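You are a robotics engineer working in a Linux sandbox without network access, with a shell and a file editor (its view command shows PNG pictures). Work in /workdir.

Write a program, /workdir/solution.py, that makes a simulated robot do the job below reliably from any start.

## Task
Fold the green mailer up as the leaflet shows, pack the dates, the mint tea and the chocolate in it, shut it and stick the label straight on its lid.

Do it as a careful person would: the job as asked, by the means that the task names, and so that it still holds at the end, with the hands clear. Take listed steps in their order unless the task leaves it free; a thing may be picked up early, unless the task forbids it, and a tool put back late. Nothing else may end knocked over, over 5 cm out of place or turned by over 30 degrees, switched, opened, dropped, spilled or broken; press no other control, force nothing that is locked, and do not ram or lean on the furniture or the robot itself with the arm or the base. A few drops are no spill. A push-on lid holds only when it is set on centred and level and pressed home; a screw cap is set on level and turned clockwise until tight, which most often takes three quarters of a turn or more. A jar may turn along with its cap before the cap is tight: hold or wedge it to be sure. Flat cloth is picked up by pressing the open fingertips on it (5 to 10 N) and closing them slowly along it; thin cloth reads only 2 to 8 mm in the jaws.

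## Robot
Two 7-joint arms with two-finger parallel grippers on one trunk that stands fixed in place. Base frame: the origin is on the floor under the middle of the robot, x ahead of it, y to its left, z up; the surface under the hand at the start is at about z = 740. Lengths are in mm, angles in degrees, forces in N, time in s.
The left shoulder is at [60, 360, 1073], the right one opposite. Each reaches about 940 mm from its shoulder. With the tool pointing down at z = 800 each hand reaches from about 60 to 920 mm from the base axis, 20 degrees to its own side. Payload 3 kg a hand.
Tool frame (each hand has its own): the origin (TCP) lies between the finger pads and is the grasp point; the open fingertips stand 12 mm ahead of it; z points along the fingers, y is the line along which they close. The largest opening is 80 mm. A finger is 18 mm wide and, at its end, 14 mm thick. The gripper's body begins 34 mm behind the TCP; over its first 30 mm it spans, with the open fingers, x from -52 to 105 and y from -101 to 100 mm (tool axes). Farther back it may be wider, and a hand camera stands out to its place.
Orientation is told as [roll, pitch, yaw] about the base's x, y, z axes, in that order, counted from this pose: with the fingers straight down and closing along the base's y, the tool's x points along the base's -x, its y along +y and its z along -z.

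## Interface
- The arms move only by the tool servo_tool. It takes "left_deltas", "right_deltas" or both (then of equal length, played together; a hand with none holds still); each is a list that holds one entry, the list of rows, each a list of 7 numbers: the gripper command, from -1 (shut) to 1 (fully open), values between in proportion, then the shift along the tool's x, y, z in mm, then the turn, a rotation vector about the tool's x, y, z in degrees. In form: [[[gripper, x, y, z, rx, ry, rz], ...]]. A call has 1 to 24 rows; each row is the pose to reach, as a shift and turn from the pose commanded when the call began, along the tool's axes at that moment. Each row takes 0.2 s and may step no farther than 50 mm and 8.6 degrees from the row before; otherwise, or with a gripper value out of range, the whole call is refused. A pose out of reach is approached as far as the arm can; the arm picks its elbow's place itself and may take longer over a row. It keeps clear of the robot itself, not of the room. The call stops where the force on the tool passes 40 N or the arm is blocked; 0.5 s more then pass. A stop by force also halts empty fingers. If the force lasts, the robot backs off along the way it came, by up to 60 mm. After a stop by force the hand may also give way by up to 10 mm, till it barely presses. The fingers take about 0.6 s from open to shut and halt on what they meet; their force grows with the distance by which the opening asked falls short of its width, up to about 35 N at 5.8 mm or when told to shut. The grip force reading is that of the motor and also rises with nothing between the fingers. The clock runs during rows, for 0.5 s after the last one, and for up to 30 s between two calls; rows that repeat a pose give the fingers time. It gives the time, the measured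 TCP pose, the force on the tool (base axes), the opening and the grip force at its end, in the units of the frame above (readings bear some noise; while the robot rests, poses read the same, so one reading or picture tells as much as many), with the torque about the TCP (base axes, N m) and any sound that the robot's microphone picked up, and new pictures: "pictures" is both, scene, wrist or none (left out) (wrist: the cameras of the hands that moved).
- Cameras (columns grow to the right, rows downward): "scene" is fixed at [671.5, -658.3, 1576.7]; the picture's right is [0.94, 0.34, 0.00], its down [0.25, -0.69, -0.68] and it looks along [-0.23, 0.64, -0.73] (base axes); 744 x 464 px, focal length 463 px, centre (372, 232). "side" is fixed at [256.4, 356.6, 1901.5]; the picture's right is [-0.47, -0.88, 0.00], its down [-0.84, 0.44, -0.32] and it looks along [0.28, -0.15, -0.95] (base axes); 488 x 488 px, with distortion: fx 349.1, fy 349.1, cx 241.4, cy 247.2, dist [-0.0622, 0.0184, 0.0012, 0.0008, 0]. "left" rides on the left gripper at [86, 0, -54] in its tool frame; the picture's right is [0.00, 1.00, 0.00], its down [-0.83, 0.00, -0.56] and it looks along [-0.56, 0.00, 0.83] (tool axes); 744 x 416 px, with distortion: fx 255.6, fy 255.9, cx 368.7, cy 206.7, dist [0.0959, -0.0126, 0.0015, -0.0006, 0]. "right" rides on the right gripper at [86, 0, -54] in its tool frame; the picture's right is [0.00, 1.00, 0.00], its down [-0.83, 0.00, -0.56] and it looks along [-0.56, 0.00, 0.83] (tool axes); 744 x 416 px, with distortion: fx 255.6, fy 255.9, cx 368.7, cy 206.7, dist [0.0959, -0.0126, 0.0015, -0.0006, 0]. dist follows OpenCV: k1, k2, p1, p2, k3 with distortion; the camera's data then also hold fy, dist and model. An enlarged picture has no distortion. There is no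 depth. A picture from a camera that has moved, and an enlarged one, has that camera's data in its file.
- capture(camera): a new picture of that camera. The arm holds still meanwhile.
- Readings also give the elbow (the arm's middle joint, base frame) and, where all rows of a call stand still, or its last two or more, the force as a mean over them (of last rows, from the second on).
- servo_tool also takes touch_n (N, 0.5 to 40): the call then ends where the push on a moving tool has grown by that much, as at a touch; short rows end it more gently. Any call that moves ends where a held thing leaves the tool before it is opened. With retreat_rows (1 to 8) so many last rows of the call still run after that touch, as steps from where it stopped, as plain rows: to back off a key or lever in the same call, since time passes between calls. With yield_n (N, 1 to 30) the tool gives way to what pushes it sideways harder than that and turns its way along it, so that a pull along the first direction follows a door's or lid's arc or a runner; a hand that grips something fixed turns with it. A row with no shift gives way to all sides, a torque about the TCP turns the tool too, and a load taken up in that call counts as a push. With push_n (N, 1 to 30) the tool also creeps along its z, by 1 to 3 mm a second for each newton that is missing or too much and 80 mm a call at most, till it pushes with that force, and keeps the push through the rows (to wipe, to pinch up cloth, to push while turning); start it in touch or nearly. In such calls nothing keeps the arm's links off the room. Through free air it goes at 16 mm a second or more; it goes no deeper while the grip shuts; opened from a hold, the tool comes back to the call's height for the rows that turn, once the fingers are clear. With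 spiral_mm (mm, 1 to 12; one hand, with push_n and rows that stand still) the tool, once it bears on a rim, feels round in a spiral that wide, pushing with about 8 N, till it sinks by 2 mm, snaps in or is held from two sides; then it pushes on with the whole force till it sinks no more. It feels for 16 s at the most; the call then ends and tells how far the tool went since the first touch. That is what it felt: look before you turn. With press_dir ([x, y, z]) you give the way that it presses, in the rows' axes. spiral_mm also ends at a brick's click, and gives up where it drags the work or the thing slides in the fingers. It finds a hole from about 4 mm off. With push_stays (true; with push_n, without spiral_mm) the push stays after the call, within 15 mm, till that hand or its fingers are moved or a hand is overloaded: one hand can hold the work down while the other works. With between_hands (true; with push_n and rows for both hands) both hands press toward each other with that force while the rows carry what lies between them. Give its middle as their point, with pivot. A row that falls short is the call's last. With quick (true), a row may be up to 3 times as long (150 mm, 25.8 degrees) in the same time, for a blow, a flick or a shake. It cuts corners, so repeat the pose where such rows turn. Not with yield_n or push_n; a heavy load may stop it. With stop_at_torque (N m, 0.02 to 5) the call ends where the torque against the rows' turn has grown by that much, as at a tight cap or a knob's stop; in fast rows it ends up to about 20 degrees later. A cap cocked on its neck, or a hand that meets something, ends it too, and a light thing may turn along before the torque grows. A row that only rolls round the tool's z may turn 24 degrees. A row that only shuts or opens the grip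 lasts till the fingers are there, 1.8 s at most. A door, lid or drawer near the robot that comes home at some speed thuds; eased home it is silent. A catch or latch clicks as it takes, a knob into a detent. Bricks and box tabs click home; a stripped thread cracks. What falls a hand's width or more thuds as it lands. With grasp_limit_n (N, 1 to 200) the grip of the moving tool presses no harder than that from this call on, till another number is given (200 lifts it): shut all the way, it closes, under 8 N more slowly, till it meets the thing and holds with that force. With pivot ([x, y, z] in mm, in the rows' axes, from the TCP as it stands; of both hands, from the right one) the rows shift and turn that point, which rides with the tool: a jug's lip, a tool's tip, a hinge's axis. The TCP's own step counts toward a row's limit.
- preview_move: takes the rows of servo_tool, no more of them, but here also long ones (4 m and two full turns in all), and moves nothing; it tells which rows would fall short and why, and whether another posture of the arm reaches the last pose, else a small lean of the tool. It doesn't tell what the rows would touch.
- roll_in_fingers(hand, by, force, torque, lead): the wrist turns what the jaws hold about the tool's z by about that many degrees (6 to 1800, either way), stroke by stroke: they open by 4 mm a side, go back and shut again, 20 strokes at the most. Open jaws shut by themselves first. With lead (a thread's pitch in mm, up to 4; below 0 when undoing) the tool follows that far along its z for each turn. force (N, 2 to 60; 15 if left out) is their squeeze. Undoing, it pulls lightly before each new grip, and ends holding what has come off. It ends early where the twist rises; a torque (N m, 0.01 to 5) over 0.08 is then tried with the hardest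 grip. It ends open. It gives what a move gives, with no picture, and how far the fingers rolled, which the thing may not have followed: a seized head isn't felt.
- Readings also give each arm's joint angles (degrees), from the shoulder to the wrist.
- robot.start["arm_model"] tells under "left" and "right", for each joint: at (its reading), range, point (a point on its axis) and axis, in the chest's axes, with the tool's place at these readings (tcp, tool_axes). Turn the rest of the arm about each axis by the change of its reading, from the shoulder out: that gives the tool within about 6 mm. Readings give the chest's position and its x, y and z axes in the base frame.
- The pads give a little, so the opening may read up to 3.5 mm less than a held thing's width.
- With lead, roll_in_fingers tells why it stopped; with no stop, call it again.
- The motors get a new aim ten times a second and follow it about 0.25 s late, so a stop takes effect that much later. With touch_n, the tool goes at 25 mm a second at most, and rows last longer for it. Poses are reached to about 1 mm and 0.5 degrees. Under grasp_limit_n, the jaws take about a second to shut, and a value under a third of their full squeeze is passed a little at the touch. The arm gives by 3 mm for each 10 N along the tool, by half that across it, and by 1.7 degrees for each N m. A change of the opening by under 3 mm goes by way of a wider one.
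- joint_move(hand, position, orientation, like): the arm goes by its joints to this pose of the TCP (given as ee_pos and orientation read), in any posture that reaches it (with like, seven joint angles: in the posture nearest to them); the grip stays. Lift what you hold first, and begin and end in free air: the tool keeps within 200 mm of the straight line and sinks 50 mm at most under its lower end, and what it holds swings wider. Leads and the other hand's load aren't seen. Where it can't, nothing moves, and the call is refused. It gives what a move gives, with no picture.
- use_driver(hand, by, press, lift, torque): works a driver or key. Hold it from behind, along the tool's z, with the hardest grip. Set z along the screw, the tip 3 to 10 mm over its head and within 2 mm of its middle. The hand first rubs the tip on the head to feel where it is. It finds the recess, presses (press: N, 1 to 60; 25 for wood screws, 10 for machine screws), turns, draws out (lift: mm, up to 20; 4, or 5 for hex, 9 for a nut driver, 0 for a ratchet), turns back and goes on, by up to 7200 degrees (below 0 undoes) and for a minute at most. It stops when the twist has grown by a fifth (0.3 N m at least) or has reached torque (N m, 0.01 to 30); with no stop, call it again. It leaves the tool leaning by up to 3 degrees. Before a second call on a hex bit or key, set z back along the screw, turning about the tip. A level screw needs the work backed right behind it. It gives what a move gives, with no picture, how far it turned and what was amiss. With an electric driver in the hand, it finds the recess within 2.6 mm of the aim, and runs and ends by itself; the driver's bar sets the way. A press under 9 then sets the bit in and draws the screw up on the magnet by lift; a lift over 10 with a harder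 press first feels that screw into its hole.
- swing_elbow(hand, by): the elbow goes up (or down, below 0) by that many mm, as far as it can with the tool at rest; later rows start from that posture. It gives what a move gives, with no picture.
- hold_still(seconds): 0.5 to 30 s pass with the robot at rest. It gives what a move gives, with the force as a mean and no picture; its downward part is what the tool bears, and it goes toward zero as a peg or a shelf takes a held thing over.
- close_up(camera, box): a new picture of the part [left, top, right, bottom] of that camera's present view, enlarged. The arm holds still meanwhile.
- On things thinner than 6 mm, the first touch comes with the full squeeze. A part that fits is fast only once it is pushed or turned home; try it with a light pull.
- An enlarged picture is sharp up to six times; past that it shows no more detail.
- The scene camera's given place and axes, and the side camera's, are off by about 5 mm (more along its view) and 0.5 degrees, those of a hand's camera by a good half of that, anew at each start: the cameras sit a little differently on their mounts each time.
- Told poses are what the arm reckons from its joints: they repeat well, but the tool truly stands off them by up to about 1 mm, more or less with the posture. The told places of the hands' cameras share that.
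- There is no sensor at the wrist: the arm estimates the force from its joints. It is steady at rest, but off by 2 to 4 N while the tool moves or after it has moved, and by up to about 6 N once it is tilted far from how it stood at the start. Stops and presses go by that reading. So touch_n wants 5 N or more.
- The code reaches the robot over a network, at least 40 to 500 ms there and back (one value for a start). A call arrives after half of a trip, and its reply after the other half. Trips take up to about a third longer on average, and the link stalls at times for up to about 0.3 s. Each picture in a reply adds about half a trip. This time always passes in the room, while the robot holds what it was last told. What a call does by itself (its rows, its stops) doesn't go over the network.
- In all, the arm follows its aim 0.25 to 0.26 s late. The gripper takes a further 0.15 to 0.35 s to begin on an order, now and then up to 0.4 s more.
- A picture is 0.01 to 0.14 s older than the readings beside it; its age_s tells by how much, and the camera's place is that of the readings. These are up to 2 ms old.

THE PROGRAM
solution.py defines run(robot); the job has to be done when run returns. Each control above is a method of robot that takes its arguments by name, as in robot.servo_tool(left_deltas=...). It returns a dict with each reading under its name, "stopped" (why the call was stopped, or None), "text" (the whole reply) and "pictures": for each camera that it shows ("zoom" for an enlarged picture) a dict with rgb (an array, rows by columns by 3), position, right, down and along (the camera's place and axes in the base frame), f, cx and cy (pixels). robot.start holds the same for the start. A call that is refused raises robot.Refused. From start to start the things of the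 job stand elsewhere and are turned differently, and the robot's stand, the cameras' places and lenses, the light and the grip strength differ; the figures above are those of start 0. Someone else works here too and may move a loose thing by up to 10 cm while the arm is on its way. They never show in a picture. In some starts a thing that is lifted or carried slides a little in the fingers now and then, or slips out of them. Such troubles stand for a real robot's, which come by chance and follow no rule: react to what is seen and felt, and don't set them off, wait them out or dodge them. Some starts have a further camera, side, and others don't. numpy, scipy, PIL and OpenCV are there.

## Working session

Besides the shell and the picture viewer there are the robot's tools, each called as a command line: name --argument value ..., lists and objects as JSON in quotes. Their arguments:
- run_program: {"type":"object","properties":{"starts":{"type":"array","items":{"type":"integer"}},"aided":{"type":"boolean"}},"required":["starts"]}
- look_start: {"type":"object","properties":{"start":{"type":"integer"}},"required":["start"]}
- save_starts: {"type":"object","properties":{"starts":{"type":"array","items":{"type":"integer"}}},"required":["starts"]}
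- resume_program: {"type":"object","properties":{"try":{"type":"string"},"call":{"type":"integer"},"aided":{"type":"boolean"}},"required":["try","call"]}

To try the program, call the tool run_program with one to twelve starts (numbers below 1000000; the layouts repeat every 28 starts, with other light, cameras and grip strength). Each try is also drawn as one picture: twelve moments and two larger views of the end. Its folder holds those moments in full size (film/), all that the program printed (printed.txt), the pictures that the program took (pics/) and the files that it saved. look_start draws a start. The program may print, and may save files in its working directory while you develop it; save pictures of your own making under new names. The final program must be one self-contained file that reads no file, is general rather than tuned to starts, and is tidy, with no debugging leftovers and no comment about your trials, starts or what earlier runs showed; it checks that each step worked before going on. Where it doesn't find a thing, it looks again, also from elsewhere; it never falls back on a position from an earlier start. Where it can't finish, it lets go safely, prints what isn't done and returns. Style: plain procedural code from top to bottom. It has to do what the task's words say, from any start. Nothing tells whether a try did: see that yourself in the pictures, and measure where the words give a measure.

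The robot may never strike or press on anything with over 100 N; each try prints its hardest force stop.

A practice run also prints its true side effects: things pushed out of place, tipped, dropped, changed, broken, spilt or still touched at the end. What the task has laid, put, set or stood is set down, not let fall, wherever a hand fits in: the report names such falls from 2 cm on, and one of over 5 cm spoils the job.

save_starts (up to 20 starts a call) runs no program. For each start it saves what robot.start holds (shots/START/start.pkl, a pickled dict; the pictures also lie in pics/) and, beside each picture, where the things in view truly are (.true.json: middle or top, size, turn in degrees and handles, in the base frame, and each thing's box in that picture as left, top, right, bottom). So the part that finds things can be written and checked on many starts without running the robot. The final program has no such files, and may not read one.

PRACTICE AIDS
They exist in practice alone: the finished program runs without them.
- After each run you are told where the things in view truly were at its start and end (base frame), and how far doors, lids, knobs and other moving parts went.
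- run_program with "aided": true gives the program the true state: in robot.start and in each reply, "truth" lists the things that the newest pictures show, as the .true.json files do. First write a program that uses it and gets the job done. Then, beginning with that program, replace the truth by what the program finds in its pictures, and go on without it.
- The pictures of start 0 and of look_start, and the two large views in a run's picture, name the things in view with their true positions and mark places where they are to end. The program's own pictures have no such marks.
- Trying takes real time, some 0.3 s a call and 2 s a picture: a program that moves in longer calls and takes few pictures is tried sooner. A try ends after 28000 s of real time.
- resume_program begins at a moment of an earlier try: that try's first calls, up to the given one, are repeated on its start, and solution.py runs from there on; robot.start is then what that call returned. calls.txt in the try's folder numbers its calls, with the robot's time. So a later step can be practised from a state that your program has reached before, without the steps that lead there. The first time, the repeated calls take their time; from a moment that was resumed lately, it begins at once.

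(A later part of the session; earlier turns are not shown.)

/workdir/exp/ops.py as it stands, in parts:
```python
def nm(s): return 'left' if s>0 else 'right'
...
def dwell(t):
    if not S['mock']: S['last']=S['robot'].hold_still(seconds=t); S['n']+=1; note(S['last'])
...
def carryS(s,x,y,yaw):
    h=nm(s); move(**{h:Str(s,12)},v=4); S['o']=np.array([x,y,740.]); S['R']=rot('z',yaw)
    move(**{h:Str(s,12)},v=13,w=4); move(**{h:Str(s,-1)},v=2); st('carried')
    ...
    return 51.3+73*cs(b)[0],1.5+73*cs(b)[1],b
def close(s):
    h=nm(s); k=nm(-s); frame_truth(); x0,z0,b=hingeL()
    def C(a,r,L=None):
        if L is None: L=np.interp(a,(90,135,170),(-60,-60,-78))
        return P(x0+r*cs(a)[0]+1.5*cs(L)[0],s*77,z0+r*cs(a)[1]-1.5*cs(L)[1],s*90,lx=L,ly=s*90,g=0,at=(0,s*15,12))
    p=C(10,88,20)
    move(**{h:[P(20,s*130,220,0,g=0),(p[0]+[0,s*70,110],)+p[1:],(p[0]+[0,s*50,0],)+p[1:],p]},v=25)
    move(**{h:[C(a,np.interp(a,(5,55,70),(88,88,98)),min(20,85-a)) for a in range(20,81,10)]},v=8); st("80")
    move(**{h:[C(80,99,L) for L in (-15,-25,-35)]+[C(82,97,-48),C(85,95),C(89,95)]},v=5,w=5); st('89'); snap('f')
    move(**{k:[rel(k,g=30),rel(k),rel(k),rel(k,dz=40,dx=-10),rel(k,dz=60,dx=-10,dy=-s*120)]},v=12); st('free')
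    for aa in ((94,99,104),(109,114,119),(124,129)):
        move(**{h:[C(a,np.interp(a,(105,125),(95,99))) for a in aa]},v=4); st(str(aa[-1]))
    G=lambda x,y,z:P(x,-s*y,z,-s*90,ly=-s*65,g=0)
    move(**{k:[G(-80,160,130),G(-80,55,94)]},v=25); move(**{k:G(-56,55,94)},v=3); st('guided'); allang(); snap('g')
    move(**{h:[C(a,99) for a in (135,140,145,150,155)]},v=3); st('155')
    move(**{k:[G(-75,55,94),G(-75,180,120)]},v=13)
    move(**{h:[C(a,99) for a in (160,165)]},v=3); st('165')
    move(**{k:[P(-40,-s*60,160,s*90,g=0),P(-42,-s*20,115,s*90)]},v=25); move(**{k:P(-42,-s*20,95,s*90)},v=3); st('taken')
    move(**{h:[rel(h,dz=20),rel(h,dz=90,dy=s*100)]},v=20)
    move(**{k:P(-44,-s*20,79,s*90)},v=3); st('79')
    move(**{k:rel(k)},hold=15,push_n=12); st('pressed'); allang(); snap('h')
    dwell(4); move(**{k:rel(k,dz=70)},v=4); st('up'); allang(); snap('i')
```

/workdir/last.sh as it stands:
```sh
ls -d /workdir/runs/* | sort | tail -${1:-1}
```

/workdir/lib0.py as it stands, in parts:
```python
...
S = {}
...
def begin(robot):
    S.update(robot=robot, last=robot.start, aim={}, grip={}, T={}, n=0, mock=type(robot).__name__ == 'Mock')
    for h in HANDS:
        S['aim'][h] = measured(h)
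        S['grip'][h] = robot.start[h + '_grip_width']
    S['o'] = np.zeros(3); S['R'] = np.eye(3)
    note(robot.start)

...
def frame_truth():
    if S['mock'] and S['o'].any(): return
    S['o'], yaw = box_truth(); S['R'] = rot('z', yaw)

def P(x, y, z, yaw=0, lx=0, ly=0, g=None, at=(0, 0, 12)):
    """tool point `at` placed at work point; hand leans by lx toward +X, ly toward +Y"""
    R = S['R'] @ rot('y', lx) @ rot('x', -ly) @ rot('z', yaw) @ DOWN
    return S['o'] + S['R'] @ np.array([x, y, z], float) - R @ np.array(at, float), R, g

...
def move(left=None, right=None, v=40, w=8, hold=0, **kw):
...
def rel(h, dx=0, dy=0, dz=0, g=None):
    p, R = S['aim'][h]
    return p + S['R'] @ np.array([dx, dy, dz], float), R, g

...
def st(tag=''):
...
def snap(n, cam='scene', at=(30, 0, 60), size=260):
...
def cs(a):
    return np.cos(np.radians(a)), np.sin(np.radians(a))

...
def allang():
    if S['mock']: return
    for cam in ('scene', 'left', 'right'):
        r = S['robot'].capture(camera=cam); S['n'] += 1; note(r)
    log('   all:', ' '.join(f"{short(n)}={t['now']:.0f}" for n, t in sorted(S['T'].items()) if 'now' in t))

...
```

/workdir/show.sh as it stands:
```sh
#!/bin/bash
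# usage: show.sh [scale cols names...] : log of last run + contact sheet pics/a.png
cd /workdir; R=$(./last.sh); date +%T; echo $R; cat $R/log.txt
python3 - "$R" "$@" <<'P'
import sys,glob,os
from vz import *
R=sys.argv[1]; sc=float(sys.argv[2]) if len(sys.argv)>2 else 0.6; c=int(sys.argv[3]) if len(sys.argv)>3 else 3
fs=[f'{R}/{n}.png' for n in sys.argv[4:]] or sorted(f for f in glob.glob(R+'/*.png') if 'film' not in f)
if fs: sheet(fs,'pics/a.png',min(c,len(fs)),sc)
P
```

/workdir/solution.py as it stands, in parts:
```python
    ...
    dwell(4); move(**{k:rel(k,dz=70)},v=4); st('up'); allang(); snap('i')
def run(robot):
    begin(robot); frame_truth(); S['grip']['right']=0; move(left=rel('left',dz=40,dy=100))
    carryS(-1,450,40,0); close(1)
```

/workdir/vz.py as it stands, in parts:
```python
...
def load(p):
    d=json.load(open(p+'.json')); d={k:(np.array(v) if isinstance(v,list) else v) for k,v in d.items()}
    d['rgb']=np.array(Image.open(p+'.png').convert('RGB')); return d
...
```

```bash
cd /workdir && cat mock.py && cat model.py && cat ser.py
```

```text
"""kinematic dry run of solution.py: reach, arm-arm and table clearance.  usage: mock.py start|rundir:call"""
import sys,pickle,json,glob,os,runpy
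from model import *
DOWN=np.diag([-1.,1,-1])
class Mock:
    class Refused(Exception): pass
    mock=True
    def __init__(s,a):
        if ':' in a:
            d,n=a.split(':'); rows=[json.loads(l) for l in open(glob.glob(f'/workdir/runs/{d}*')[0]+'/trace.jsonl')]
            T={}
            for r in rows:
                if r['n']<=int(n):
                    s.start=r
                    t=r.get('truth') or []
                    for x in (t['things'] if isinstance(t,dict) else t): T[x['name']]=x
        else:
            s.start=pickle.load(open(f'/workdir/shots/{a}/start.pkl','rb')); T={}
            for f in glob.glob(f'/workdir/shots/{a}/pics/*.true.json'):
                for t in json.load(open(f))['things']: T[t['name']]=t
        s.start['truth']=list(T.values()); s.n=0; s.t=0
        s.q={h:np.array(s.start[h+'_joint angles']) for h in SG}; s.g={h:s.start[h+'_grip_width'] for h in SG}
        s.aim={h:(np.array(s.start[h+'_ee_pos']),rot('xyz',s.start[h+'_orientation'])@DOWN) for h in SG}
    def reply(s,stop=None):
        r=dict(stopped=stop,text='',clock=s.t,truth=s.start['truth'],pictures={})
        for h in SG:
            r[h+'_ee_pos']=s.aim[h][0].tolist(); r[h+'_orientation']=Rot.from_matrix(s.aim[h][1]@DOWN).as_euler('xyz',degrees=True).tolist()
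            r[h+'_contact_force']=[0,0,0]; r[h+'_ft_torque']=[0,0,0]; r[h+'_grip_width']=s.g[h]; r[h+'_joint angles']=s.q[h].tolist(); r[h+'_grasp_force']=0
        return r
    def servo_tool(s,left_deltas=None,right_deltas=None,**kw):
        s.n+=1; D={h:d[0] for h,d in (('left',left_deltas),('right',right_deltas)) if d}; a0=dict(s.aim); best=(99,); low=(99,); err=(0,); lim=(99,)
        n=len(list(D.values())[0])
        if 'touch_n' in kw: n=(n+1)//2
        for i in range(n):
            for h,d in D.items():
                r=np.array(d[i]); pr=np.array(d[i-1]) if i else np.zeros(7)
                assert np.linalg.norm(r[1:4]-pr[1:4])<=50.01*(3 if kw.get('quick') else 1)
                s.aim[h]=(a0[h][0]+a0[h][1]@r[1:4],a0[h][1]@Rot.from_rotvec(r[4:],degrees=True).as_matrix()); s.g[h]=(r[0]+1)*40
                s.q[h],ep,er=ik(h,s.q[h],*s.aim[h]); err=max(err,(round(ep+er,1),h,i))
                m=np.minimum(s.q[h]-RANGE[:,0],RANGE[:,1]-s.q[h]); m[3]=min(m[3],s.q[h][3]-32); lim=min(lim,(round(m.min()),h,'j%d'%(m.argmin()+1)))
            if i%2==0 or i==n-1:
                A,B=[arm_parts(h,s.q[h],s.g[h]) for h in ('left','right')]
                p=pairs(A,B,45,45)
                if p: best=min(best,p[0]+(i,))
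                low=min(low,lowest(A)+('L',),lowest(B)+('R',))
        s.t+=n*.2+.8
        m=''
        if best[0]<35: m+=f' arms{best}'
        if low[0]<8: m+=f' table({low[0]:.0f},{low[1]},{low[2]})'
        if err[0]>1: m+=f' SHORT{err}'
        if lim[0]<6: m+=f' limit{lim}'
        if m:
            import traceback
            print(s.n,'line',[f.lineno for f in traceback.extract_stack() if 'solution' in f.filename][:-1],m.replace('np.float64',''),{h[0]:s.q[h].round().astype(int).tolist() for h in D})
        return s.reply('touch' if 'touch_n' in kw else None)
if __name__=='__main__':
    os.makedirs('/tmp/mock',exist_ok=True); os.chdir('/tmp/mock')
    m=Mock(sys.argv[1]); runpy.run_path('/workdir/solution.py')['run'](m); print('calls',m.n,'time',round(m.t))
import numpy as np, cv2
from scipy.spatial.transform import Rotation as Rot
from scipy.spatial import ConvexHull, cKDTree
def rot(a,d): return Rot.from_euler(a,d,degrees=True).as_matrix()
def H(R=np.eye(3),p=(0,0,0)):
    T=np.eye(4); T[:3,:3]=R; T[:3,3]=p; return T
DH=[(0,333,0),(0,0,-90),(0,316,90),(82.5,0,90),(-82.5,384,-90),(0,0,90),(88,0,90)]
PRE=[H(rot('x',al))@H(p=(a,0,d)) for a,d,al in DH]
SG={'right':np.array([1,1,1,-1,1,-1,1.]),'left':np.array([-1,1,-1,-1,-1,-1,-1.])}
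OFF=np.array([0,0,0,0,0,180,0.])
RANGE=np.array([[-164,164],[-99,99],[-164,164],[6,174],[-164,164],[-33,179],[-209,119.]])
TOOL=H(rot('z',180),(0,0,207))
def fk(h,r):
    q=np.radians(SG[h]*r+OFF); T=H(p=(60,360 if h=='left' else -360,740)); out=[]
    for A,a in zip(PRE,q):
        c,s=np.cos(a),np.sin(a)
        T=T@A@np.array([[c,-s,0,0],[s,c,0,0],[0,0,1,0],[0,0,0,1]]); out.append(T)
    out.append(T@TOOL); return out
REST=np.array([0,0,0,130,0,50,0.])
def ik(h,r,p,R,it=25):
    r=np.array(r,float)
    for k in range(it):
        F=fk(h,r); T=F[-1]
        e=np.r_[(p-T[:3,3])/300,Rot.from_matrix(R@T[:3,:3].T).as_rotvec()]
        if k>1 and np.abs(e).max()<3e-4: break
        J=np.array([np.r_[np.cross(f[:3,2],T[:3,3]-f[:3,3])/300,f[:3,2]]*s for f,s in zip(F,SG[h])]).T
        Ji=J.T@np.linalg.inv(J@J.T+1e-3*np.eye(6))
        d=np.degrees(Ji@e)
        if k==0: d+=0.03*(np.eye(7)-Ji@J)@(REST-r)
        r=np.clip(r+np.clip(d,-15,15),RANGE[:,0],RANGE[:,1])
    return r,np.linalg.norm(e[:3])*300,np.degrees(np.linalg.norm(e[3:]))
def boxp(x,y,z): return np.array([[a,b,c] for a in x for b in y for c in z],float)
def cyl(c,ax,r,l0,l1,n=14):
    a=np.arange(n)*2*np.pi/n; i=[k for k in range(3) if k!=ax]; o=[]
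    for l in (l0,l1):
        P=np.zeros((n,3)); P[:,i[0]]=r*np.cos(a); P[:,i[1]]=r*np.sin(a); P[:,ax]=l; o.append(P+c)
    return np.vstack(o)
class Cv:
    def __init__(s,V,step=8):
        h=ConvexHull(V); s.V=np.asarray(V,float); s.F=h.simplices; s.N=h.equations[:,:3]; s.E=np.unique(h.equations.round(5),axis=0); pts=[]
        for f in s.F:
            A,B,C=s.V[f]; n=int(max(np.linalg.norm(A-B),np.linalg.norm(A-C),np.linalg.norm(B-C))/step*1.5)+1
            i,j=np.meshgrid(np.arange(n+1),np.arange(n+1)); m=i+j<=n
            pts.append(A+np.outer(i[m]/n,B-A)+np.outer(j[m]/n,C-A))
        P=np.vstack(pts); _,k=np.unique((P/step*1.3).round(),axis=0,return_index=True); s.P=np.vstack([P[k],s.V[h.vertices]])
        s.c=(s.V.max(0)+s.V.min(0))/2; s.r=np.linalg.norm(s.V-s.c,axis=1).max()
def dist(a,Ta,b,Tb,far=60):
    T=np.linalg.inv(Tb)@Ta
    d=np.linalg.norm(T[:3,:3]@a.c+T[:3,3]-b.c)-a.r-b.r
    if d>far: return d
    V=a.V@T[:3,:3].T+T[:3,3]; d=(V@b.E[:,:3].T+b.E[:,3]).min(0).max()
    if d>far: return d
    P=a.P@T[:3,:3].T+T[:3,3]; d1=(P@b.E[:,:3].T+b.E[:,3]).max(1).min()
    Q=(b.P-T[:3,3])@T[:3,:3]; d2=(Q@a.E[:,:3].T+a.E[:,3]).max(1).min()
    return min(d1,d2) if min(d1,d2)<3 else max(d1,d2)
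Z=np.zeros(3)
FING=np.vstack([boxp((-6.5,6.5),(0,15),(12,)),boxp((-8.8,8.8),(0,15),(9.5,-6))])
FING2=np.vstack([boxp((-8.8,8.8),(8,15.5),(-6,)),boxp((-10.5,10.5),(11,26),(-23,-34))])
CAM=boxp((-13,13),(-13,13),(-26,0))@rot('y',-34).T+[86,0,-54]+[0,0,-3]
HAND=dict(body=Cv(np.vstack([boxp((-16,16),(-97,97),(-34,)),boxp((-20,20),(-101,101),(-42,)),boxp((-21,21),(-100,100),(-100,)),boxp((-31,31),(-15,15),(-92,-100))]),6),
  blk=Cv(boxp((-52,-28),(-17,17),(-45,-80)),5),cam=Cv(CAM,5),
  stalk=Cv(np.vstack([boxp((28,),(-5,5),(-88,-98)),boxp((84,),(-5,5),(-66,-76))]),4),
  l7=Cv(np.vstack([cyl(Z,2,44,-107,-156),boxp((-20,20),(-92,),(-105,-135))])),plug=Cv(boxp((-8,8),(40,103),(-95,-126))))
FP=[Cv(FING,3),Cv(FING*[1,-1,1],3),Cv(FING2,3),Cv(FING2*[1,-1,1],3)]
LINK=[('l4',3,Cv(np.vstack([cyl(Z,2,55,-55,105),cyl(np.array([-82.5,0,0]),1,55,40,124)]),14)),
 ('l5a',4,Cv(np.vstack([cyl(Z,2,55,-260,-215),boxp((-30,30),(60,112),(-120,))]),12)),
 ('l5b',4,Cv(np.vstack([boxp((-30,30),(60,112),(-120,)),cyl(Z,1,50,45,100),cyl(Z,1,32,100,128)]),10)),
 ('l6',5,Cv(np.vstack([cyl(Z,2,48,-44,50),cyl(np.array([88,0,0]),1,44,-51,78)]),10))]
def hand_parts(T,g):
    return [(n,c,T) for n,c in HAND.items()]+[(n,c,T@H(p=(0,s*g/2,0))) for n,c,s in zip(('tip+','tip-','fin+','fin-'),FP,(1,-1,1,-1))]
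def arm_parts(h,r,g):
    F=fk(h,r); return hand_parts(F[-1],g)+[(n,c,F[i]) for n,i,c in LINK]
def pairs(A,B,lim,far=60):
    o=[(round(float(d),1),a[0],b[0]) for a in A for b in B for d in [dist(a[1],a[2],b[1],b[2],far)] if d<lim]
    return sorted(o)
def slab(poly): return Cv(np.array([[x,y,z] for x,y in poly for z in (0,3)]),4)
def rect(x0,x1,y0,y1): return [(x0,y0),(x1,y0),(x1,y1),(x0,y1)]
PAN={'B':(None,None,None,slab(rect(-51.3,51.3,-103,103))),
 'FW':('B',(-51.3,0),(0,1),slab(rect(-124.3,-51.3,-100,100))),'BW':('B',(51.3,0),(0,-1),slab(rect(51.3,124.3,-100,100))),
 'L':('BW',(124.3,0),(0,-1),slab(rect(124.3,223.6,-92,92))),
 'TF':('L',(223.6,0),(0,-1),slab([(223.6,87),(223.6,-87),(270,87),(270,-87),(284,81),(284,-81),(290,67),(290,-67)]))}
for k,s in (('L',1),('R',-1)):
    m=lambda P:[(x,s*y) for x,y in P]
    ear=[(54.5,100),(122,100),(120.5,123),(106,146.5),(58,146.5),(54.5,143)]
    PAN[k+'FE']=('FW',(0,s*100),(s,0),slab(m([(-x,y) for x,y in ear])))
    PAN[k+'BE']=('BW',(0,s*100),(s,0),slab(m(ear)))
    PAN[k+'LW']=('L',(0,s*92),(s,0),slab(m([(126.5,92),(128,104),(134,119),(146,137),(168,155.5),(195,155.5),(217,92)])))
    PAN[k+'OW']=('B',(0,s*103),(s,0),slab(m(rect(-52.5,52.5,103,176))))
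    PAN[k+'WT']=(k+'OW',(0,s*176),(s,0),slab(m(rect(-48.5,48.5,176,183))))
    PAN[k+'IW']=(k+'WT',(0,s*183),(s,0),slab(m([(-48.5,183),(48.5,183),(45.5,253),(-45.5,253)])))
def box_parts(T,A):
    Ts={}
    for n,(par,p,ax,c) in PAN.items():
        if par is None: Ts[n]=T; continue
        p=np.array([p[0],p[1],1.5]); R=Rot.from_rotvec(np.array([ax[0],ax[1],0.])*np.radians(A.get(n,0))).as_matrix()
        Ts[n]=Ts[par]@H(R,p-R@p)
    return [(n,PAN[n][3],Ts[n]) for n in PAN]
def lowest(parts): return min(((c.V@T[2,:3]+T[2,3]).min()-740,n) for n,c,T in parts if not n.startswith('tip'))
def draw(parts,c,az,el,size=420,span=520):
    R=rot('z',az)@rot('y',el); f,l,u=R.T; im=np.full((size,size,3),255,np.uint8); zb=np.full((size,size),1e9)
    for n,cv,T in parts:
        V=cv.V@T[:3,:3].T+T[:3,3]-c; Q=np.c_[size/2-V@l*size/span,size/2-V@u*size/span,V@f]
        col=np.array((60,170,90) if n in PAN else (90,90,90) if n[:3] in('cam','blk','sta','tip') else (230,200,120) if n[0]=='_' else (215,215,230))
        for fa,N in zip(cv.F,cv.N@T[:3,:3].T):
            if N@f>-1e-3: continue
            m=np.zeros((size,size),np.uint8); cv2.fillConvexPoly(m,Q[fa,:2].round().astype(np.int32),1); y,x=np.nonzero(m)
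            try: k=np.linalg.solve(np.c_[Q[fa,:2],np.ones(3)],Q[fa,2])
            except Exception: continue
            z=np.clip(k[0]*x+k[1]*y+k[2],Q[fa,2].min(),Q[fa,2].max()); ok=z<zb[y,x]; zb[y[ok],x[ok]]=z[ok]; im[y[ok],x[ok]]=col*(0.65+0.35*N@np.array([-.4,.35,.85]))
    return im
import json,glob,sys
rows=[json.loads(l) for l in open(glob.glob(f'runs/{sys.argv[1]}*')[0]+'/trace.jsonl')]
for name in sys.argv[2:]:
    o=[];last=None
    for r in rows:
        t=r.get('truth') or []; t=t['things'] if isinstance(t,dict) else t
        for x in t:
            if x['name']=='green mailer '+name and (last is None or abs(x['now']-last)>0.25): o.append(f"{r['n']}/{r['clock']:.0f}s:{x['now']}"); last=x['now']
    print(name,' '.join(o))
```

View /workdir/pics/leaf.png

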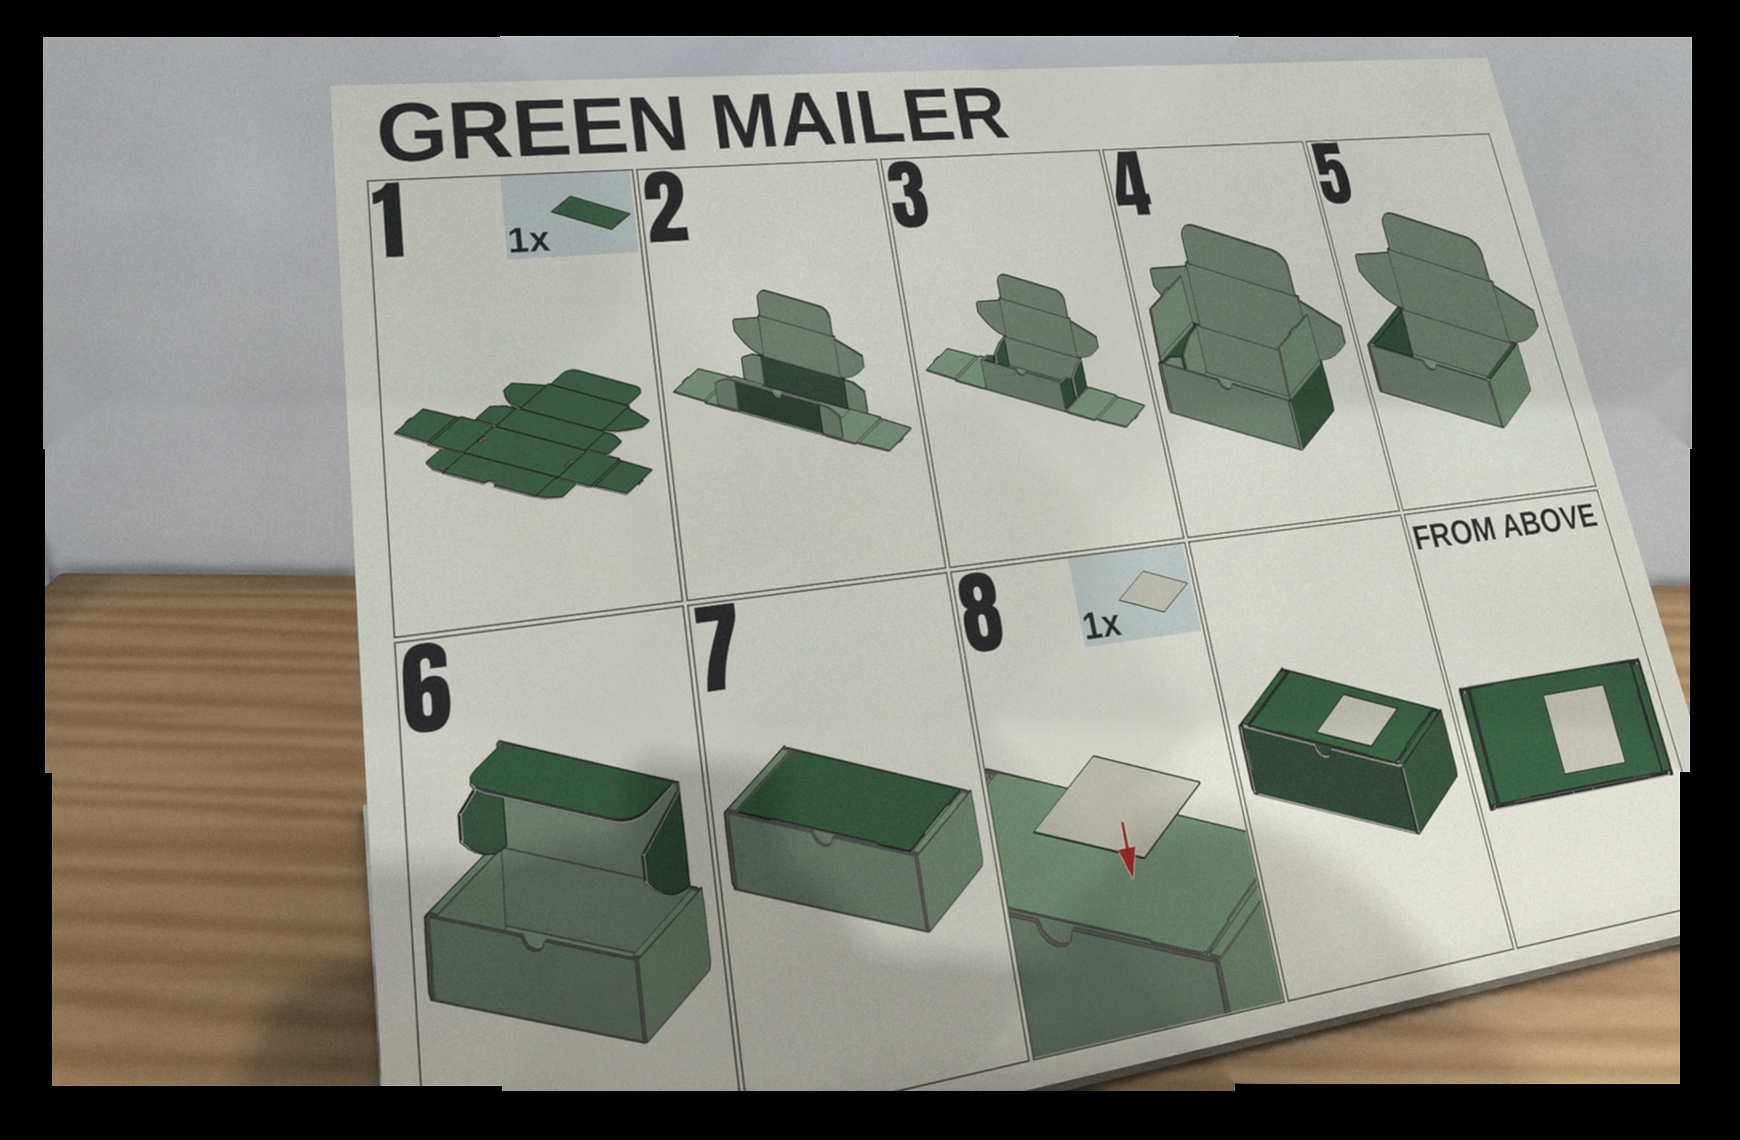

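```bash
cd /workdir && ./show.sh 0.8 2 && ls runs | tail -5 && ls runs/045* && cat vz.py && cat chk.py
```

```text
14:50:12
/workdir/runs/045_start5
[4] carried t=726 L[117.3,144.1,220.0] F[2,1,0] g49 R[-30.0,-99.1,50.3] F[0,-4,2] g9 box[0,1,2] y-90 t0 BW=83 FW=88 LLW=89 L=-58 RBE=89 RFE=90 RIW=95 RLW=90 ROW=90 RWT=85 TF=100
[7] 80 t=740 L[93.7,76.2,169.2] F[2,1,0] g0 BW=89 L=-15
[8] 89 t=744 L[70.6,76.4,186.0] F[6,2,11] g0 box[-1,1,1] y-90 t0 BW=91 L=-13
[11] free t=750 L[70.5,76.4,186.0] F[2,1,11] g0 R[-38.5,-219.8,109.4] F[1,-3,-1] g30 LBE=90 LOW=90 LWT=86 RWT=84
[12] 104 t=753 L[46.1,76.2,187.6] F[3,1,24] g0 box[-1,0,1] y-90 t0 L=1
[13] 119 t=755 L[20.3,76.2,173.9] F[2,2,2] g0 box[1,0,1] y-89 t0 LIW=93 L=24
[14] 129 t=757 L[5.4,76.3,165.1] F[0,1,2] g0 LFE=89 L=34
   ! 15 right hand out of reach, approached as far as the arm can: row 10 (row 10: joint 2, 7 at its end (1 is at the 
[[-18.6, 22.6, 22.0, 143.6, 89.9, 81.4, -44.9], [-93.8, 98.6, 68.9, 162.0, -109.0, 53.7, 118.4]]
041_start5
042_start5
043_start5
044_start5
045_start5
calls.txt
f.json
f.png
film
film.png
log.txt
pics
printed.txt
solution.py
trace.jsonl
import numpy as np, json, cv2
from PIL import Image
def load(p):
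    d=json.load(open(p+'.json')); d={k:(np.array(v) if isinstance(v,list) else v) for k,v in d.items()}
    d['rgb']=np.array(Image.open(p+'.png').convert('RGB')); return d
def proj(c,P):
    Q=(np.asarray(P,float)-c['position'])@np.array([c['right'],c['down'],c['along']]).T
    z=np.maximum(Q[...,2],1e-3); x=Q[...,0]/z; y=Q[...,1]/z
    if 'dist' in c:
        k1,k2,p1,p2,k3=c['dist']; r=x*x+y*y; r=np.minimum(r,4); s=1+k1*r+k2*r*r
        x,y=x*s+2*p1*x*y+p2*(r+2*x*x),y*s+p1*(r+2*y*y)+2*p2*x*y
    return np.stack([c['f']*x+c['cx'],c.get('fy',c['f'])*y+c['cy']],-1)
def mosaic(cs,P):
    acc=np.zeros(P.shape); W=np.zeros(P.shape[:2])+1e-9
    for c in cs:
        uv=(proj(c,P)-0.5).astype(np.float32); h,w=c['rgb'].shape[:2]
        im=cv2.remap(c['rgb'],uv[...,0],uv[...,1],cv2.INTER_CUBIC)
        wt=np.clip(np.minimum(np.minimum(uv[...,0],w-1-uv[...,0]),np.minimum(uv[...,1],h-1-uv[...,1])),0,None)**4
        acc+=im*wt[...,None]; W+=wt
    return (acc/W[...,None]).clip(0,255).astype(np.uint8)
def sheet(files,out,cols=2,scale=1):
    ims=[Image.open(f).convert('RGB') for f in files]
    ims=[i.resize((int(i.width*scale),int(i.height*scale)),Image.LANCZOS) for i in ims]
    w=max(i.width for i in ims); h=max(i.height for i in ims)
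    W=Image.new('RGB',(w*cols,h*((len(ims)+cols-1)//cols)))
    from PIL import ImageDraw
    for k,i in enumerate(ims):
        ImageDraw.Draw(i).text((3,3),files[k].split('/')[-1][:-4],fill=(255,0,0))
        W.paste(i,(w*(k%cols),h*(k//cols)))
    W.save(out)
import os,sys
os.makedirs('/tmp/mock',exist_ok=True); os.chdir('/tmp/mock'); sys.path.insert(0,'/workdir')
exec(open('/workdir/lib0.py').read())
import model as M
S['o']=np.array([500,-20,740.]); S['R']=np.eye(3)
Q={'left':np.array([-20,0,0,130,0,50,-20.]),'right':np.array([20,0,0,130,0,50,20.])}
def chk(h,pose,A,tag='',skip=(),lim=10):
    p,R,g=pose
    T0=M.fk(h,Q[h])[-1]; rv=Rot.from_matrix(T0[:3,:3].T@R).as_rotvec()
    for s in np.linspace(0,1,8)[1:]: Q[h],ep,er=M.ik(h,Q[h],T0[:3,3]*(1-s)+s*p,T0[:3,:3]@Rot.from_rotvec(rv*s).as_matrix())
    parts=M.arm_parts(h,Q[h],g or 0); B=M.box_parts(M.H(S['R'],S['o']),A)
    o=[x for x in M.pairs(parts,B,lim) if not (x[1][:3] in('tip','fin') and x[2] in skip)]
    lo=M.lowest(parts)
    print(tag,'q',Q[h].round().astype(int).tolist(),'ERR%.0f'%(ep+er) if ep+er>1 else '','low %.0f %s'%lo,' '.join('%s/%s:%.0f'%(b,c,a) for a,b,c in o[:5]))
    return parts+B
```

```bash
cd /workdir && python3 - <<'E'
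s=open('exp/ops.py').read()
i=s.index('def close(s):')
s=s[:i]+'''def close(s):
    h=nm(s); k=nm(-s); frame_truth()
    def C(a,r,L=None):
        x0,z0=np.interp(a,(20,90),(60,50)),74.5
        if L is None: L=np.interp(a,(90,135,170),(-60,-60,-78))
        return P(x0+r*cs(a)[0]+1.5*cs(L)[0],s*77,z0+r*cs(a)[1]-1.5*cs(L)[1],s*90,lx=L,ly=s*90,g=0,at=(0,s*15,12))
    p=C(10,88,20)
    move(**{h:[P(20,s*130,220,0,g=0),(p[0]+[0,s*70,110],)+p[1:],(p[0]+[0,s*50,0],)+p[1:],p]},v=25)
    move(**{h:[C(a,np.interp(a,(5,55,70),(88,88,98)),min(20,85-a)) for a in range(20,81,10)]},v=8); st("80")
    move(**{h:[C(84,99,L) for L in (-15,-25,-35)]+[C(86,98,-48),C(89,97),C(94,97)]},v=5,w=5); st('94')
    move(**{k:[rel(k,g=30),rel(k),rel(k),rel(k,dz=40,dx=-10),P(-30,-s*220,130,0)]},v=12); st('free')
    for aa in ((99,104),(109,114,119),(124,129,133)):
        move(**{h:[C(a,np.interp(a,(105,125),(97,99))) for a in aa]},v=4); st(str(aa[-1]))
    G=lambda x,y,z:P(x,-s*y,z,-s*90,ly=-s*65,g=0)
    move(**{k:[G(-85,160,130),G(-85,55,98)]},v=25); move(**{k:G(-58,55,98)},v=3); st('guided'); allang(); snap('g')
    move(**{h:[C(a,99) for a in (135,140,145,150,155)]},v=3); st('155')
    move(**{k:[G(-75,55,98),G(-75,180,120)]},v=13)
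    move(**{h:[C(a,99) for a in (160,165)]},v=3); st('165')
    move(**{k:[P(-40,-s*100,160,0,g=0),P(-40,-s*60,160,s*90,g=0),P(-42,-s*20,115,s*90)]},v=25); move(**{k:P(-42,-s*20,95,s*90)},v=3); st('taken')
    move(**{h:[rel(h,dz=20),rel(h,dz=90,dy=s*100)]},v=20)
    move(**{k:P(-42,-s*20,79,s*90)},v=3); st('79')
    move(**{k:rel(k)},hold=15,push_n=12); st('pressed'); allang(); snap('h')
    dwell(4); move(**{k:rel(k,dz=70)},v=4); st('up'); allang(); snap('i')
'''
open('exp/ops.py','w').write(s)
open('exp/e26.py','w').write('''def run(robot):
    begin(robot); frame_truth(); S['grip']['right']=0
    close(1)
''')
E
cat lib0.py exp/ops.py exp/e26.py > solution.py; sed -n 272,280p runs/045*/calls.txt | cut -c1-100; python3 mock.py 045:4
```

```text
272 718.5 s servo_tool
273 719.9 s servo_tool
274 723.4 s servo_tool
275 725.7 s servo_tool
276 732.0 s servo_tool
277 736.2 s servo_tool
278 740.2 s servo_tool
279 744.1 s servo_tool
280 744.4 s capture
5 line [400, 385]  limit(1, 'right', 'j7') {'r': [49, -3, -23, 156, -3, 27, 29]}
calls 20 time 70
```

```bash
cd /workdir && python3 - <<'E'
import json
for run in ('041','045'):
    import glob
    rows=[json.loads(l) for l in open(glob.glob(f'runs/{run}*')[0]+'/trace.jsonl')]
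    last=None
    for r in rows:
        q=[round(x) for x in r['right_joint angles']]
        if q!=last: print(run,r['n'],[round(x) for x in r['right_ee_pos']],[round(x) for x in r['right_orientation']],q)
        last=q
E
cat lay.py; python3 -c "
import json
for t in json.load(open('/workdir/shots/5/pics/000_scene.true.json'))['things']: print(json.dumps(t)[:420])
" | grep -v 'mailer .* \(ear\|wall\|wing\|top\)' | head -20; ls shots/5/pics
```

```text
041 0 [595, -111, 876] [-88, 85, -178] [-34, 50, 43, 117, 73, 63, 33]
041 1 [659, -116, 866] [-88, 82, -178] [-31, 57, 41, 103, 68, 63, 42]
041 2 [585, -58, 876] [-88, 82, -178] [-33, 53, 48, 117, 76, 56, 33]
041 3 [602, -28, 874] [-88, 82, -178] [-28, 56, 48, 112, 77, 54, 34]
041 5 [577, -112, 877] [-88, 82, -178] [-38, 49, 46, 121, 73, 61, 34]
041 6 [518, -160, 900] [0, -25, 0] [12, 6, 6, 146, -61, 10, 77]
041 7 [518, -160, 901] [0, -25, 0] [12, 6, 6, 146, -60, 9, 76]
041 9 [529, -58, 801] [0, -25, 0] [26, 28, 2, 127, -79, 13, 105]
041 10 [529, -58, 801] [0, -25, 0] [26, 28, 3, 127, -79, 13, 105]
041 12 [528, -59, 801] [0, -25, 0] [26, 28, 2, 127, -80, 12, 105]
041 13 [529, -58, 801] [0, -25, -1] [26, 28, 3, 127, -79, 13, 105]
041 15 [529, -58, 801] [0, -25, 0] [26, 28, 2, 127, -79, 13, 105]
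041 21 [529, -59, 801] [0, -25, -1] [26, 28, 3, 127, -79, 13, 105]
041 24 [529, -59, 801] [0, -25, -1] [26, 28, 2, 127, -79, 13, 105]
041 27 [529, -58, 801] [0, -25, 0] [26, 28, 2, 127, -80, 13, 105]
041 28 [529, -58, 801] [0, -25, 0] [26, 28, 2, 127, -79, 13, 105]
041 34 [529, -58, 801] [0, -25, 0] [26, 28, 3, 127, -79, 13, 105]
041 35 [529, -58, 801] [0, -25, 0] [26, 28, 2, 127, -79, 13, 105]
041 36 [529, -58, 801] [0, -25, 0] [26, 28, 3, 127, -79, 13, 105]
041 40 [529, -58, 801] [0, -25, 0] [26, 28, 2, 127, -79, 13, 105]
041 42 [529, -58, 801] [0, -25, 0] [26, 28, 3, 127, -79, 13, 105]
041 46 [529, -58, 801] [0, -25, 0] [26, 28, 2, 127, -79, 13, 105]
041 47 [529, -58, 801] [0, -25, 0] [26, 28, 3, 127, -79, 13, 105]
041 52 [529, -58, 801] [0, -25, 0] [26, 28, 2, 127, -79, 13, 105]
041 54 [529, -58, 801] [0, -25, 0] [26, 28, 3, 127, -79, 13, 105]
041 56 [529, -58, 801] [0, -25, 0] [26, 28, 2, 127, -79, 13, 105]
041 57 [529, -58, 801] [0, -25, 0] [26, 28, 3, 127, -79, 13, 105]
041 58 [529, -58, 801] [0, -25, 0] [26, 28, 2, 127, -79, 13, 105]
041 60 [529, -58, 801] [0, -25, 0] [26, 28, 3, 127, -79, 13, 105]
041 61 [529, -58, 801] [0, -25, 0] [26, 28, 2, 127, -79, 13, 105]
045 0 [529, -58, 801] [0, -25, 0] [26, 28, 2, 127, -80, 13, 105]
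045 2 [529, -58, 812] [0, -25, 0] [25, 26, 4, 128, -76, 14, 101]
045 3 [415, -59, 812] [0, -25, 0] [76, 22, -40, 143, -78, 2, 118]
045 4 [415, -59, 801] [0, -25, 0] [86, 29, -50, 143, -74, -6, 119]
045 5 [415, -59, 801] [0, -25, 0] [87, 30, -50, 143, -75, -6, 120]
045 6 [415, -59, 801] [0, -25, 0] [87, 30, -51, 143, -75, -6, 120]
045 11 [406, -179, 860] [0, -25, 0] [83, 2, -64, 156, -99, 6, 117]
045 15 [386, -152, 869] [33, 20, -44] [-94, 99, 69, 162, -109, 54, 118]
import json,glob,pickle
from vz import *
import model
def truth(i):
    T={}
    for f in glob.glob(f'/workdir/shots/{i}/pics/*.true.json'):
        for t in json.load(open(f))['things']: T[t['name']]=t
    return T
if __name__=='__main__':
    k=4.2; xs=np.arange(1050,220,-k); ys=np.arange(640,-600,-k)
    G=np.stack(np.broadcast_arrays(xs[:,None],ys[None,:],745.),-1)
    px=lambda p:(int((640-p[1])/k),int((1050-p[0])/k))
    ims=[]
    for i in range(28):
        s=pickle.load(open(f'shots/{i}/start.pkl','rb')); c={a:np.array(b) if isinstance(b,list) else b for a,b in s['pictures']['scene'].items()}
        im=mosaic([c],G).copy(); T=truth(i)
        if 'label' in T:
            t=T['label']; R=model.rot('z',t['yaw']+90)[:2,:2]
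            for poly in (model.rect(-35,35,-35,35),model.rect(-11,107,-60,60)):
                cv2.polylines(im,[np.array([px(R@p+t['centre'][:2]) for p in poly])],True,(255,0,0),1)
        for x in (400,500,600,700,800): cv2.circle(im,px((x,0)),2,(255,255,0),-1)
        cv2.putText(im,str(i),(3,16),0,0.6,(255,255,0),2); ims.append(im)
    ims+=[ims[0]*0]*2
    Image.fromarray(np.vstack([np.hstack(ims[r*6:r*6+6]) for r in range(5)])).save('pics/lay.png')
{"name": "green mailer", "centre": [445.0, 16.0, 741.0], "size": [206.0, 103.0, 3.0], "yaw": -88.0, "tilt": 0, "foot_top_z": [740.0, 743.0], "box": [328, 245, 416, 327]}
{"name": "dates", "centre": [592.0, 603.0, 757.0], "size": [120.0, 45.0, 16.0], "yaw": -13.0, "tilt": 0, "foot_top_z": [749.0, 765.0], "box": [518, 139, 566, 173]}
{"name": "green mailer inside", "top": [449.0, 16.0, 743.0], "size": [162.0, 76.0], "yaw": -88.0}
{"name": "mint tea", "centre": [573.0, 520.0, 757.0], "size": [110.0, 46.0, 16.0], "yaw": -13.0, "tilt": 0, "foot_top_z": [749.0, 765.0], "box": [499, 154, 545, 187]}
{"name": "chocolate", "centre": [553.0, 438.0, 757.0], "size": [120.0, 42.0, 16.0], "yaw": -13.0, "tilt": 0, "foot_top_z": [749.0, 765.0], "box": [477, 169, 525, 205]}
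{"name": "label", "centre": [482.0, -319.0, 815.0], "size": [70.0, 70.0, 0.0], "yaw": -104.0, "tilt": 0, "foot_top_z": [815.0, 816.0], "box": [262, 367, 316, 416]}
{"name": "green mailer lid", "centre": [619.0, 22.0, 741.0], "moves": "turns", "axis": [0.03, -1.0, 0.0], "pivot": [569.0, 20.0, 741.0], "now": -0.0, "shut_open": [90.0, 0.0], "box": [401, 278, 483, 361]}
{"name": "green mailer tuck flap", "centre": [702.0, 25.0, 741.0], "handles": [[727.0, 25.0, 741.0]], "moves": "turns", "axis": [0.03, -1.0, 0.0], "pivot": [669.0, 24.0, 741.0], "now": -0.0, "shut_open": [90.0, 0.0], "box": [445, 299, 507, 370]}
000_left.json
000_left.png
000_left.true.json
000_right.json
000_right.png
000_right.true.json
000_scene.json
000_scene.png
000_scene.true.json
000_side.json
000_side.png
000_side.true.json
```

View /workdir/pics/lay.png

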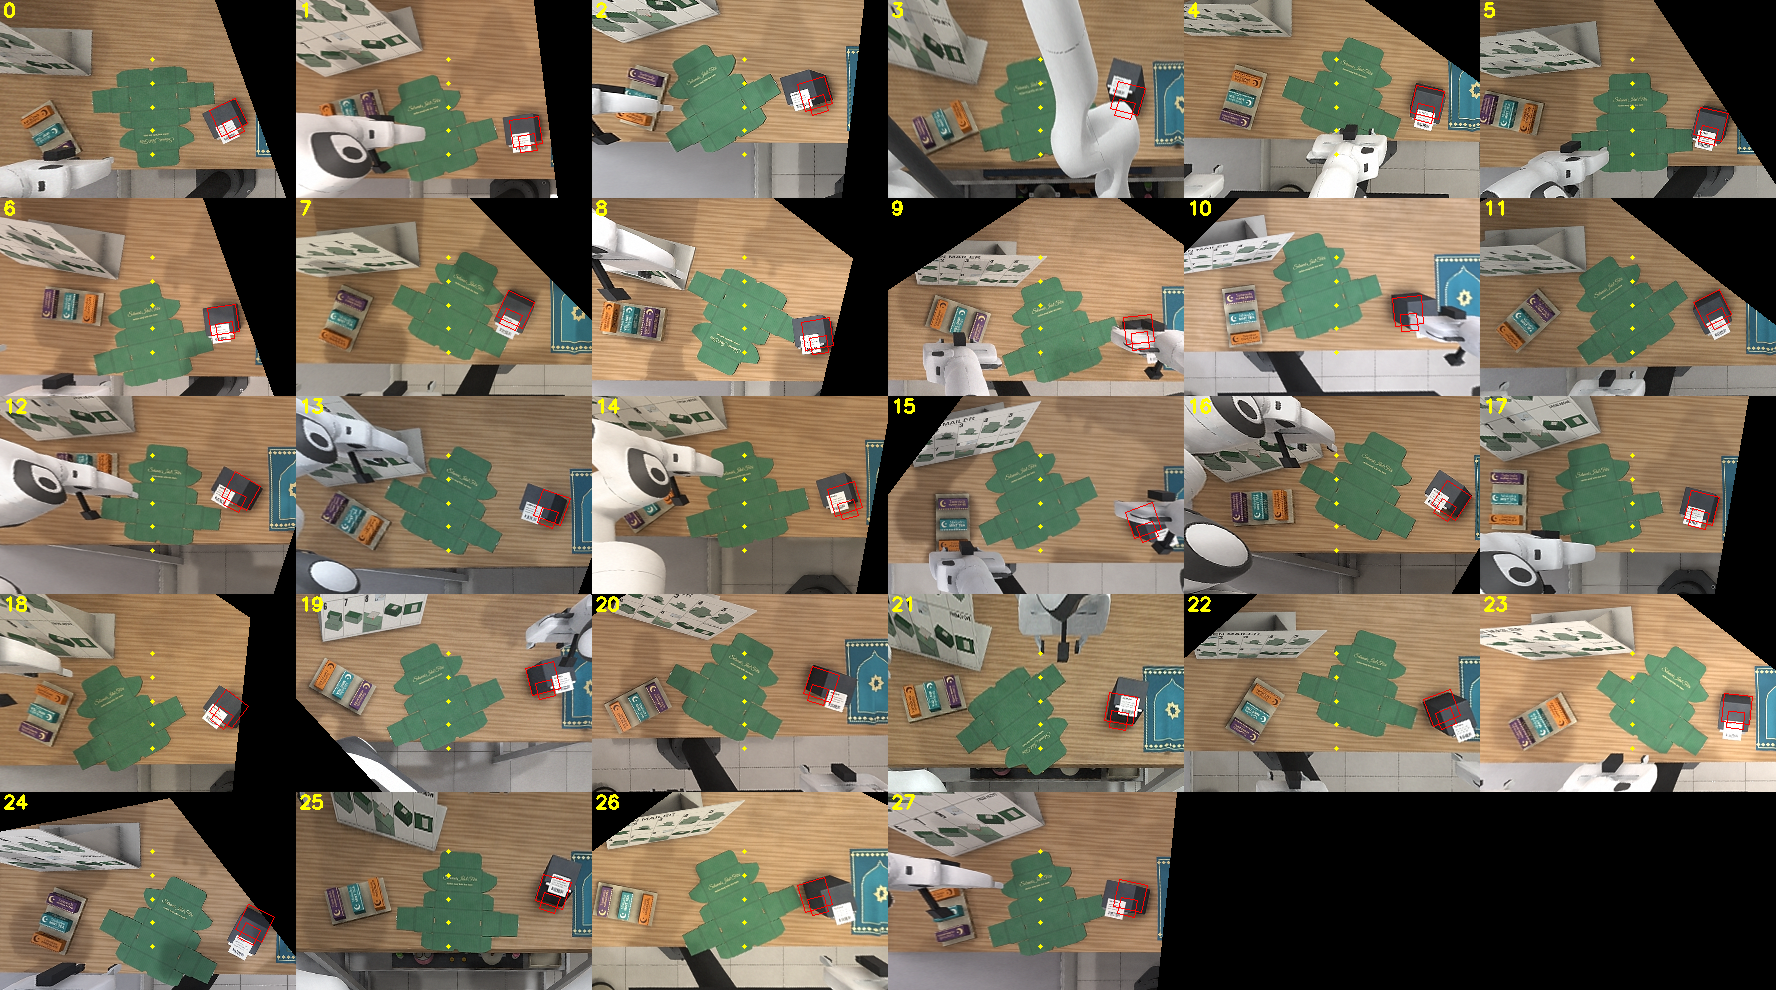

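```bash
cd /workdir && for y in 15 25; do cat > exp/e26.py <<E
def run(robot):
    begin(robot); frame_truth(); S['grip']['right']=0; move(left=rel('left',dz=40,dy=100))
    carryS(-1,450,40,$y); print(S['last']['right_joint angles']); close(1)
E
cat lib0.py exp/ops.py exp/e26.py > solution.py; python3 mock.py 045:0; done
```

```text
3 line [400, 325]  limit(1, 'right', 'j7') {'r': [27, 20, 3, 137, -104, 7, 118]}
4 line [400, 325]  limit(0, 'right', 'j7') {'r': [17, 23, 14, 137, -108, 11, 119]}
[17.007411337699832, 22.884939836183907, 13.55130340400975, 136.6153772249639, -107.87515177234295, 11.4024228911241, 119.0]
9 line [400, 385]  limit(0, 'right', 'j7') {'r': [-11, 5, 34, 146, -6, 30, 12]}
21 line [400, 394]  limit(5, 'left', 'j4') {'l': [-14, -1, 2, 169, 93, 89, -64]}
calls 24 time 78
[12.426270356579506, 25.700002403832443, 15.149718500921031, 132.73630286600164, -113.71000578289943, 6.966704206154044, 112.13505456059805]
6 line [400, 382]  SHORT((185.1), 'left', 23) limit(0, 'left', 'j5') {'l': [88, 95, -69, 158, 164, 128, -209]}
7 line [400, 382]  table(-74,body,L) SHORT((315.1), 'left', 9) limit(0, 'left', 'j2') {'l': [116, 99, -48, 161, 164, 91, -209]}
8 line [400, 383]  table(-52,body,L) SHORT((309.9), 'left', 0) limit(0, 'left', 'j2') {'l': [92, 72, -66, 157, 164, 124, -209]}
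9 line [400, 383]  SHORT((43.3), 'left', 0) limit(0, 'left', 'j5') {'l': [38, 20, -33, 152, 123, 93, -75]}
24 line [400, 394]  SHORT((65.6), 'left', 11) limit(0, 'left', 'j4') {'l': [-2, -11, -3, 174, 109, 86, -66]}
calls 27 time 92
```

```bash
cd /workdir && cat > exp/e26.py <<E
def run(robot):
    begin(robot); frame_truth(); S['grip']['right']=0
    close(1)
E
sed -i "s/P(-30,-s\*220,130,0)\]},v=12); st('free')/rel(k,dz=45,dx=-40,dy=-s*30),P(-60,-s*180,130,0)]},v=12); st('free'); log(S['last'][k+'_joint angles'])/" exp/ops.py
cat lib0.py exp/ops.py exp/e26.py > solution.py; python3 mock.py 045:4
```

```text
5 line [400, 385]  limit(1, 'right', 'j7') {'r': [72, -5, -39, 157, -7, 27, 39]}
calls 20 time 70
```

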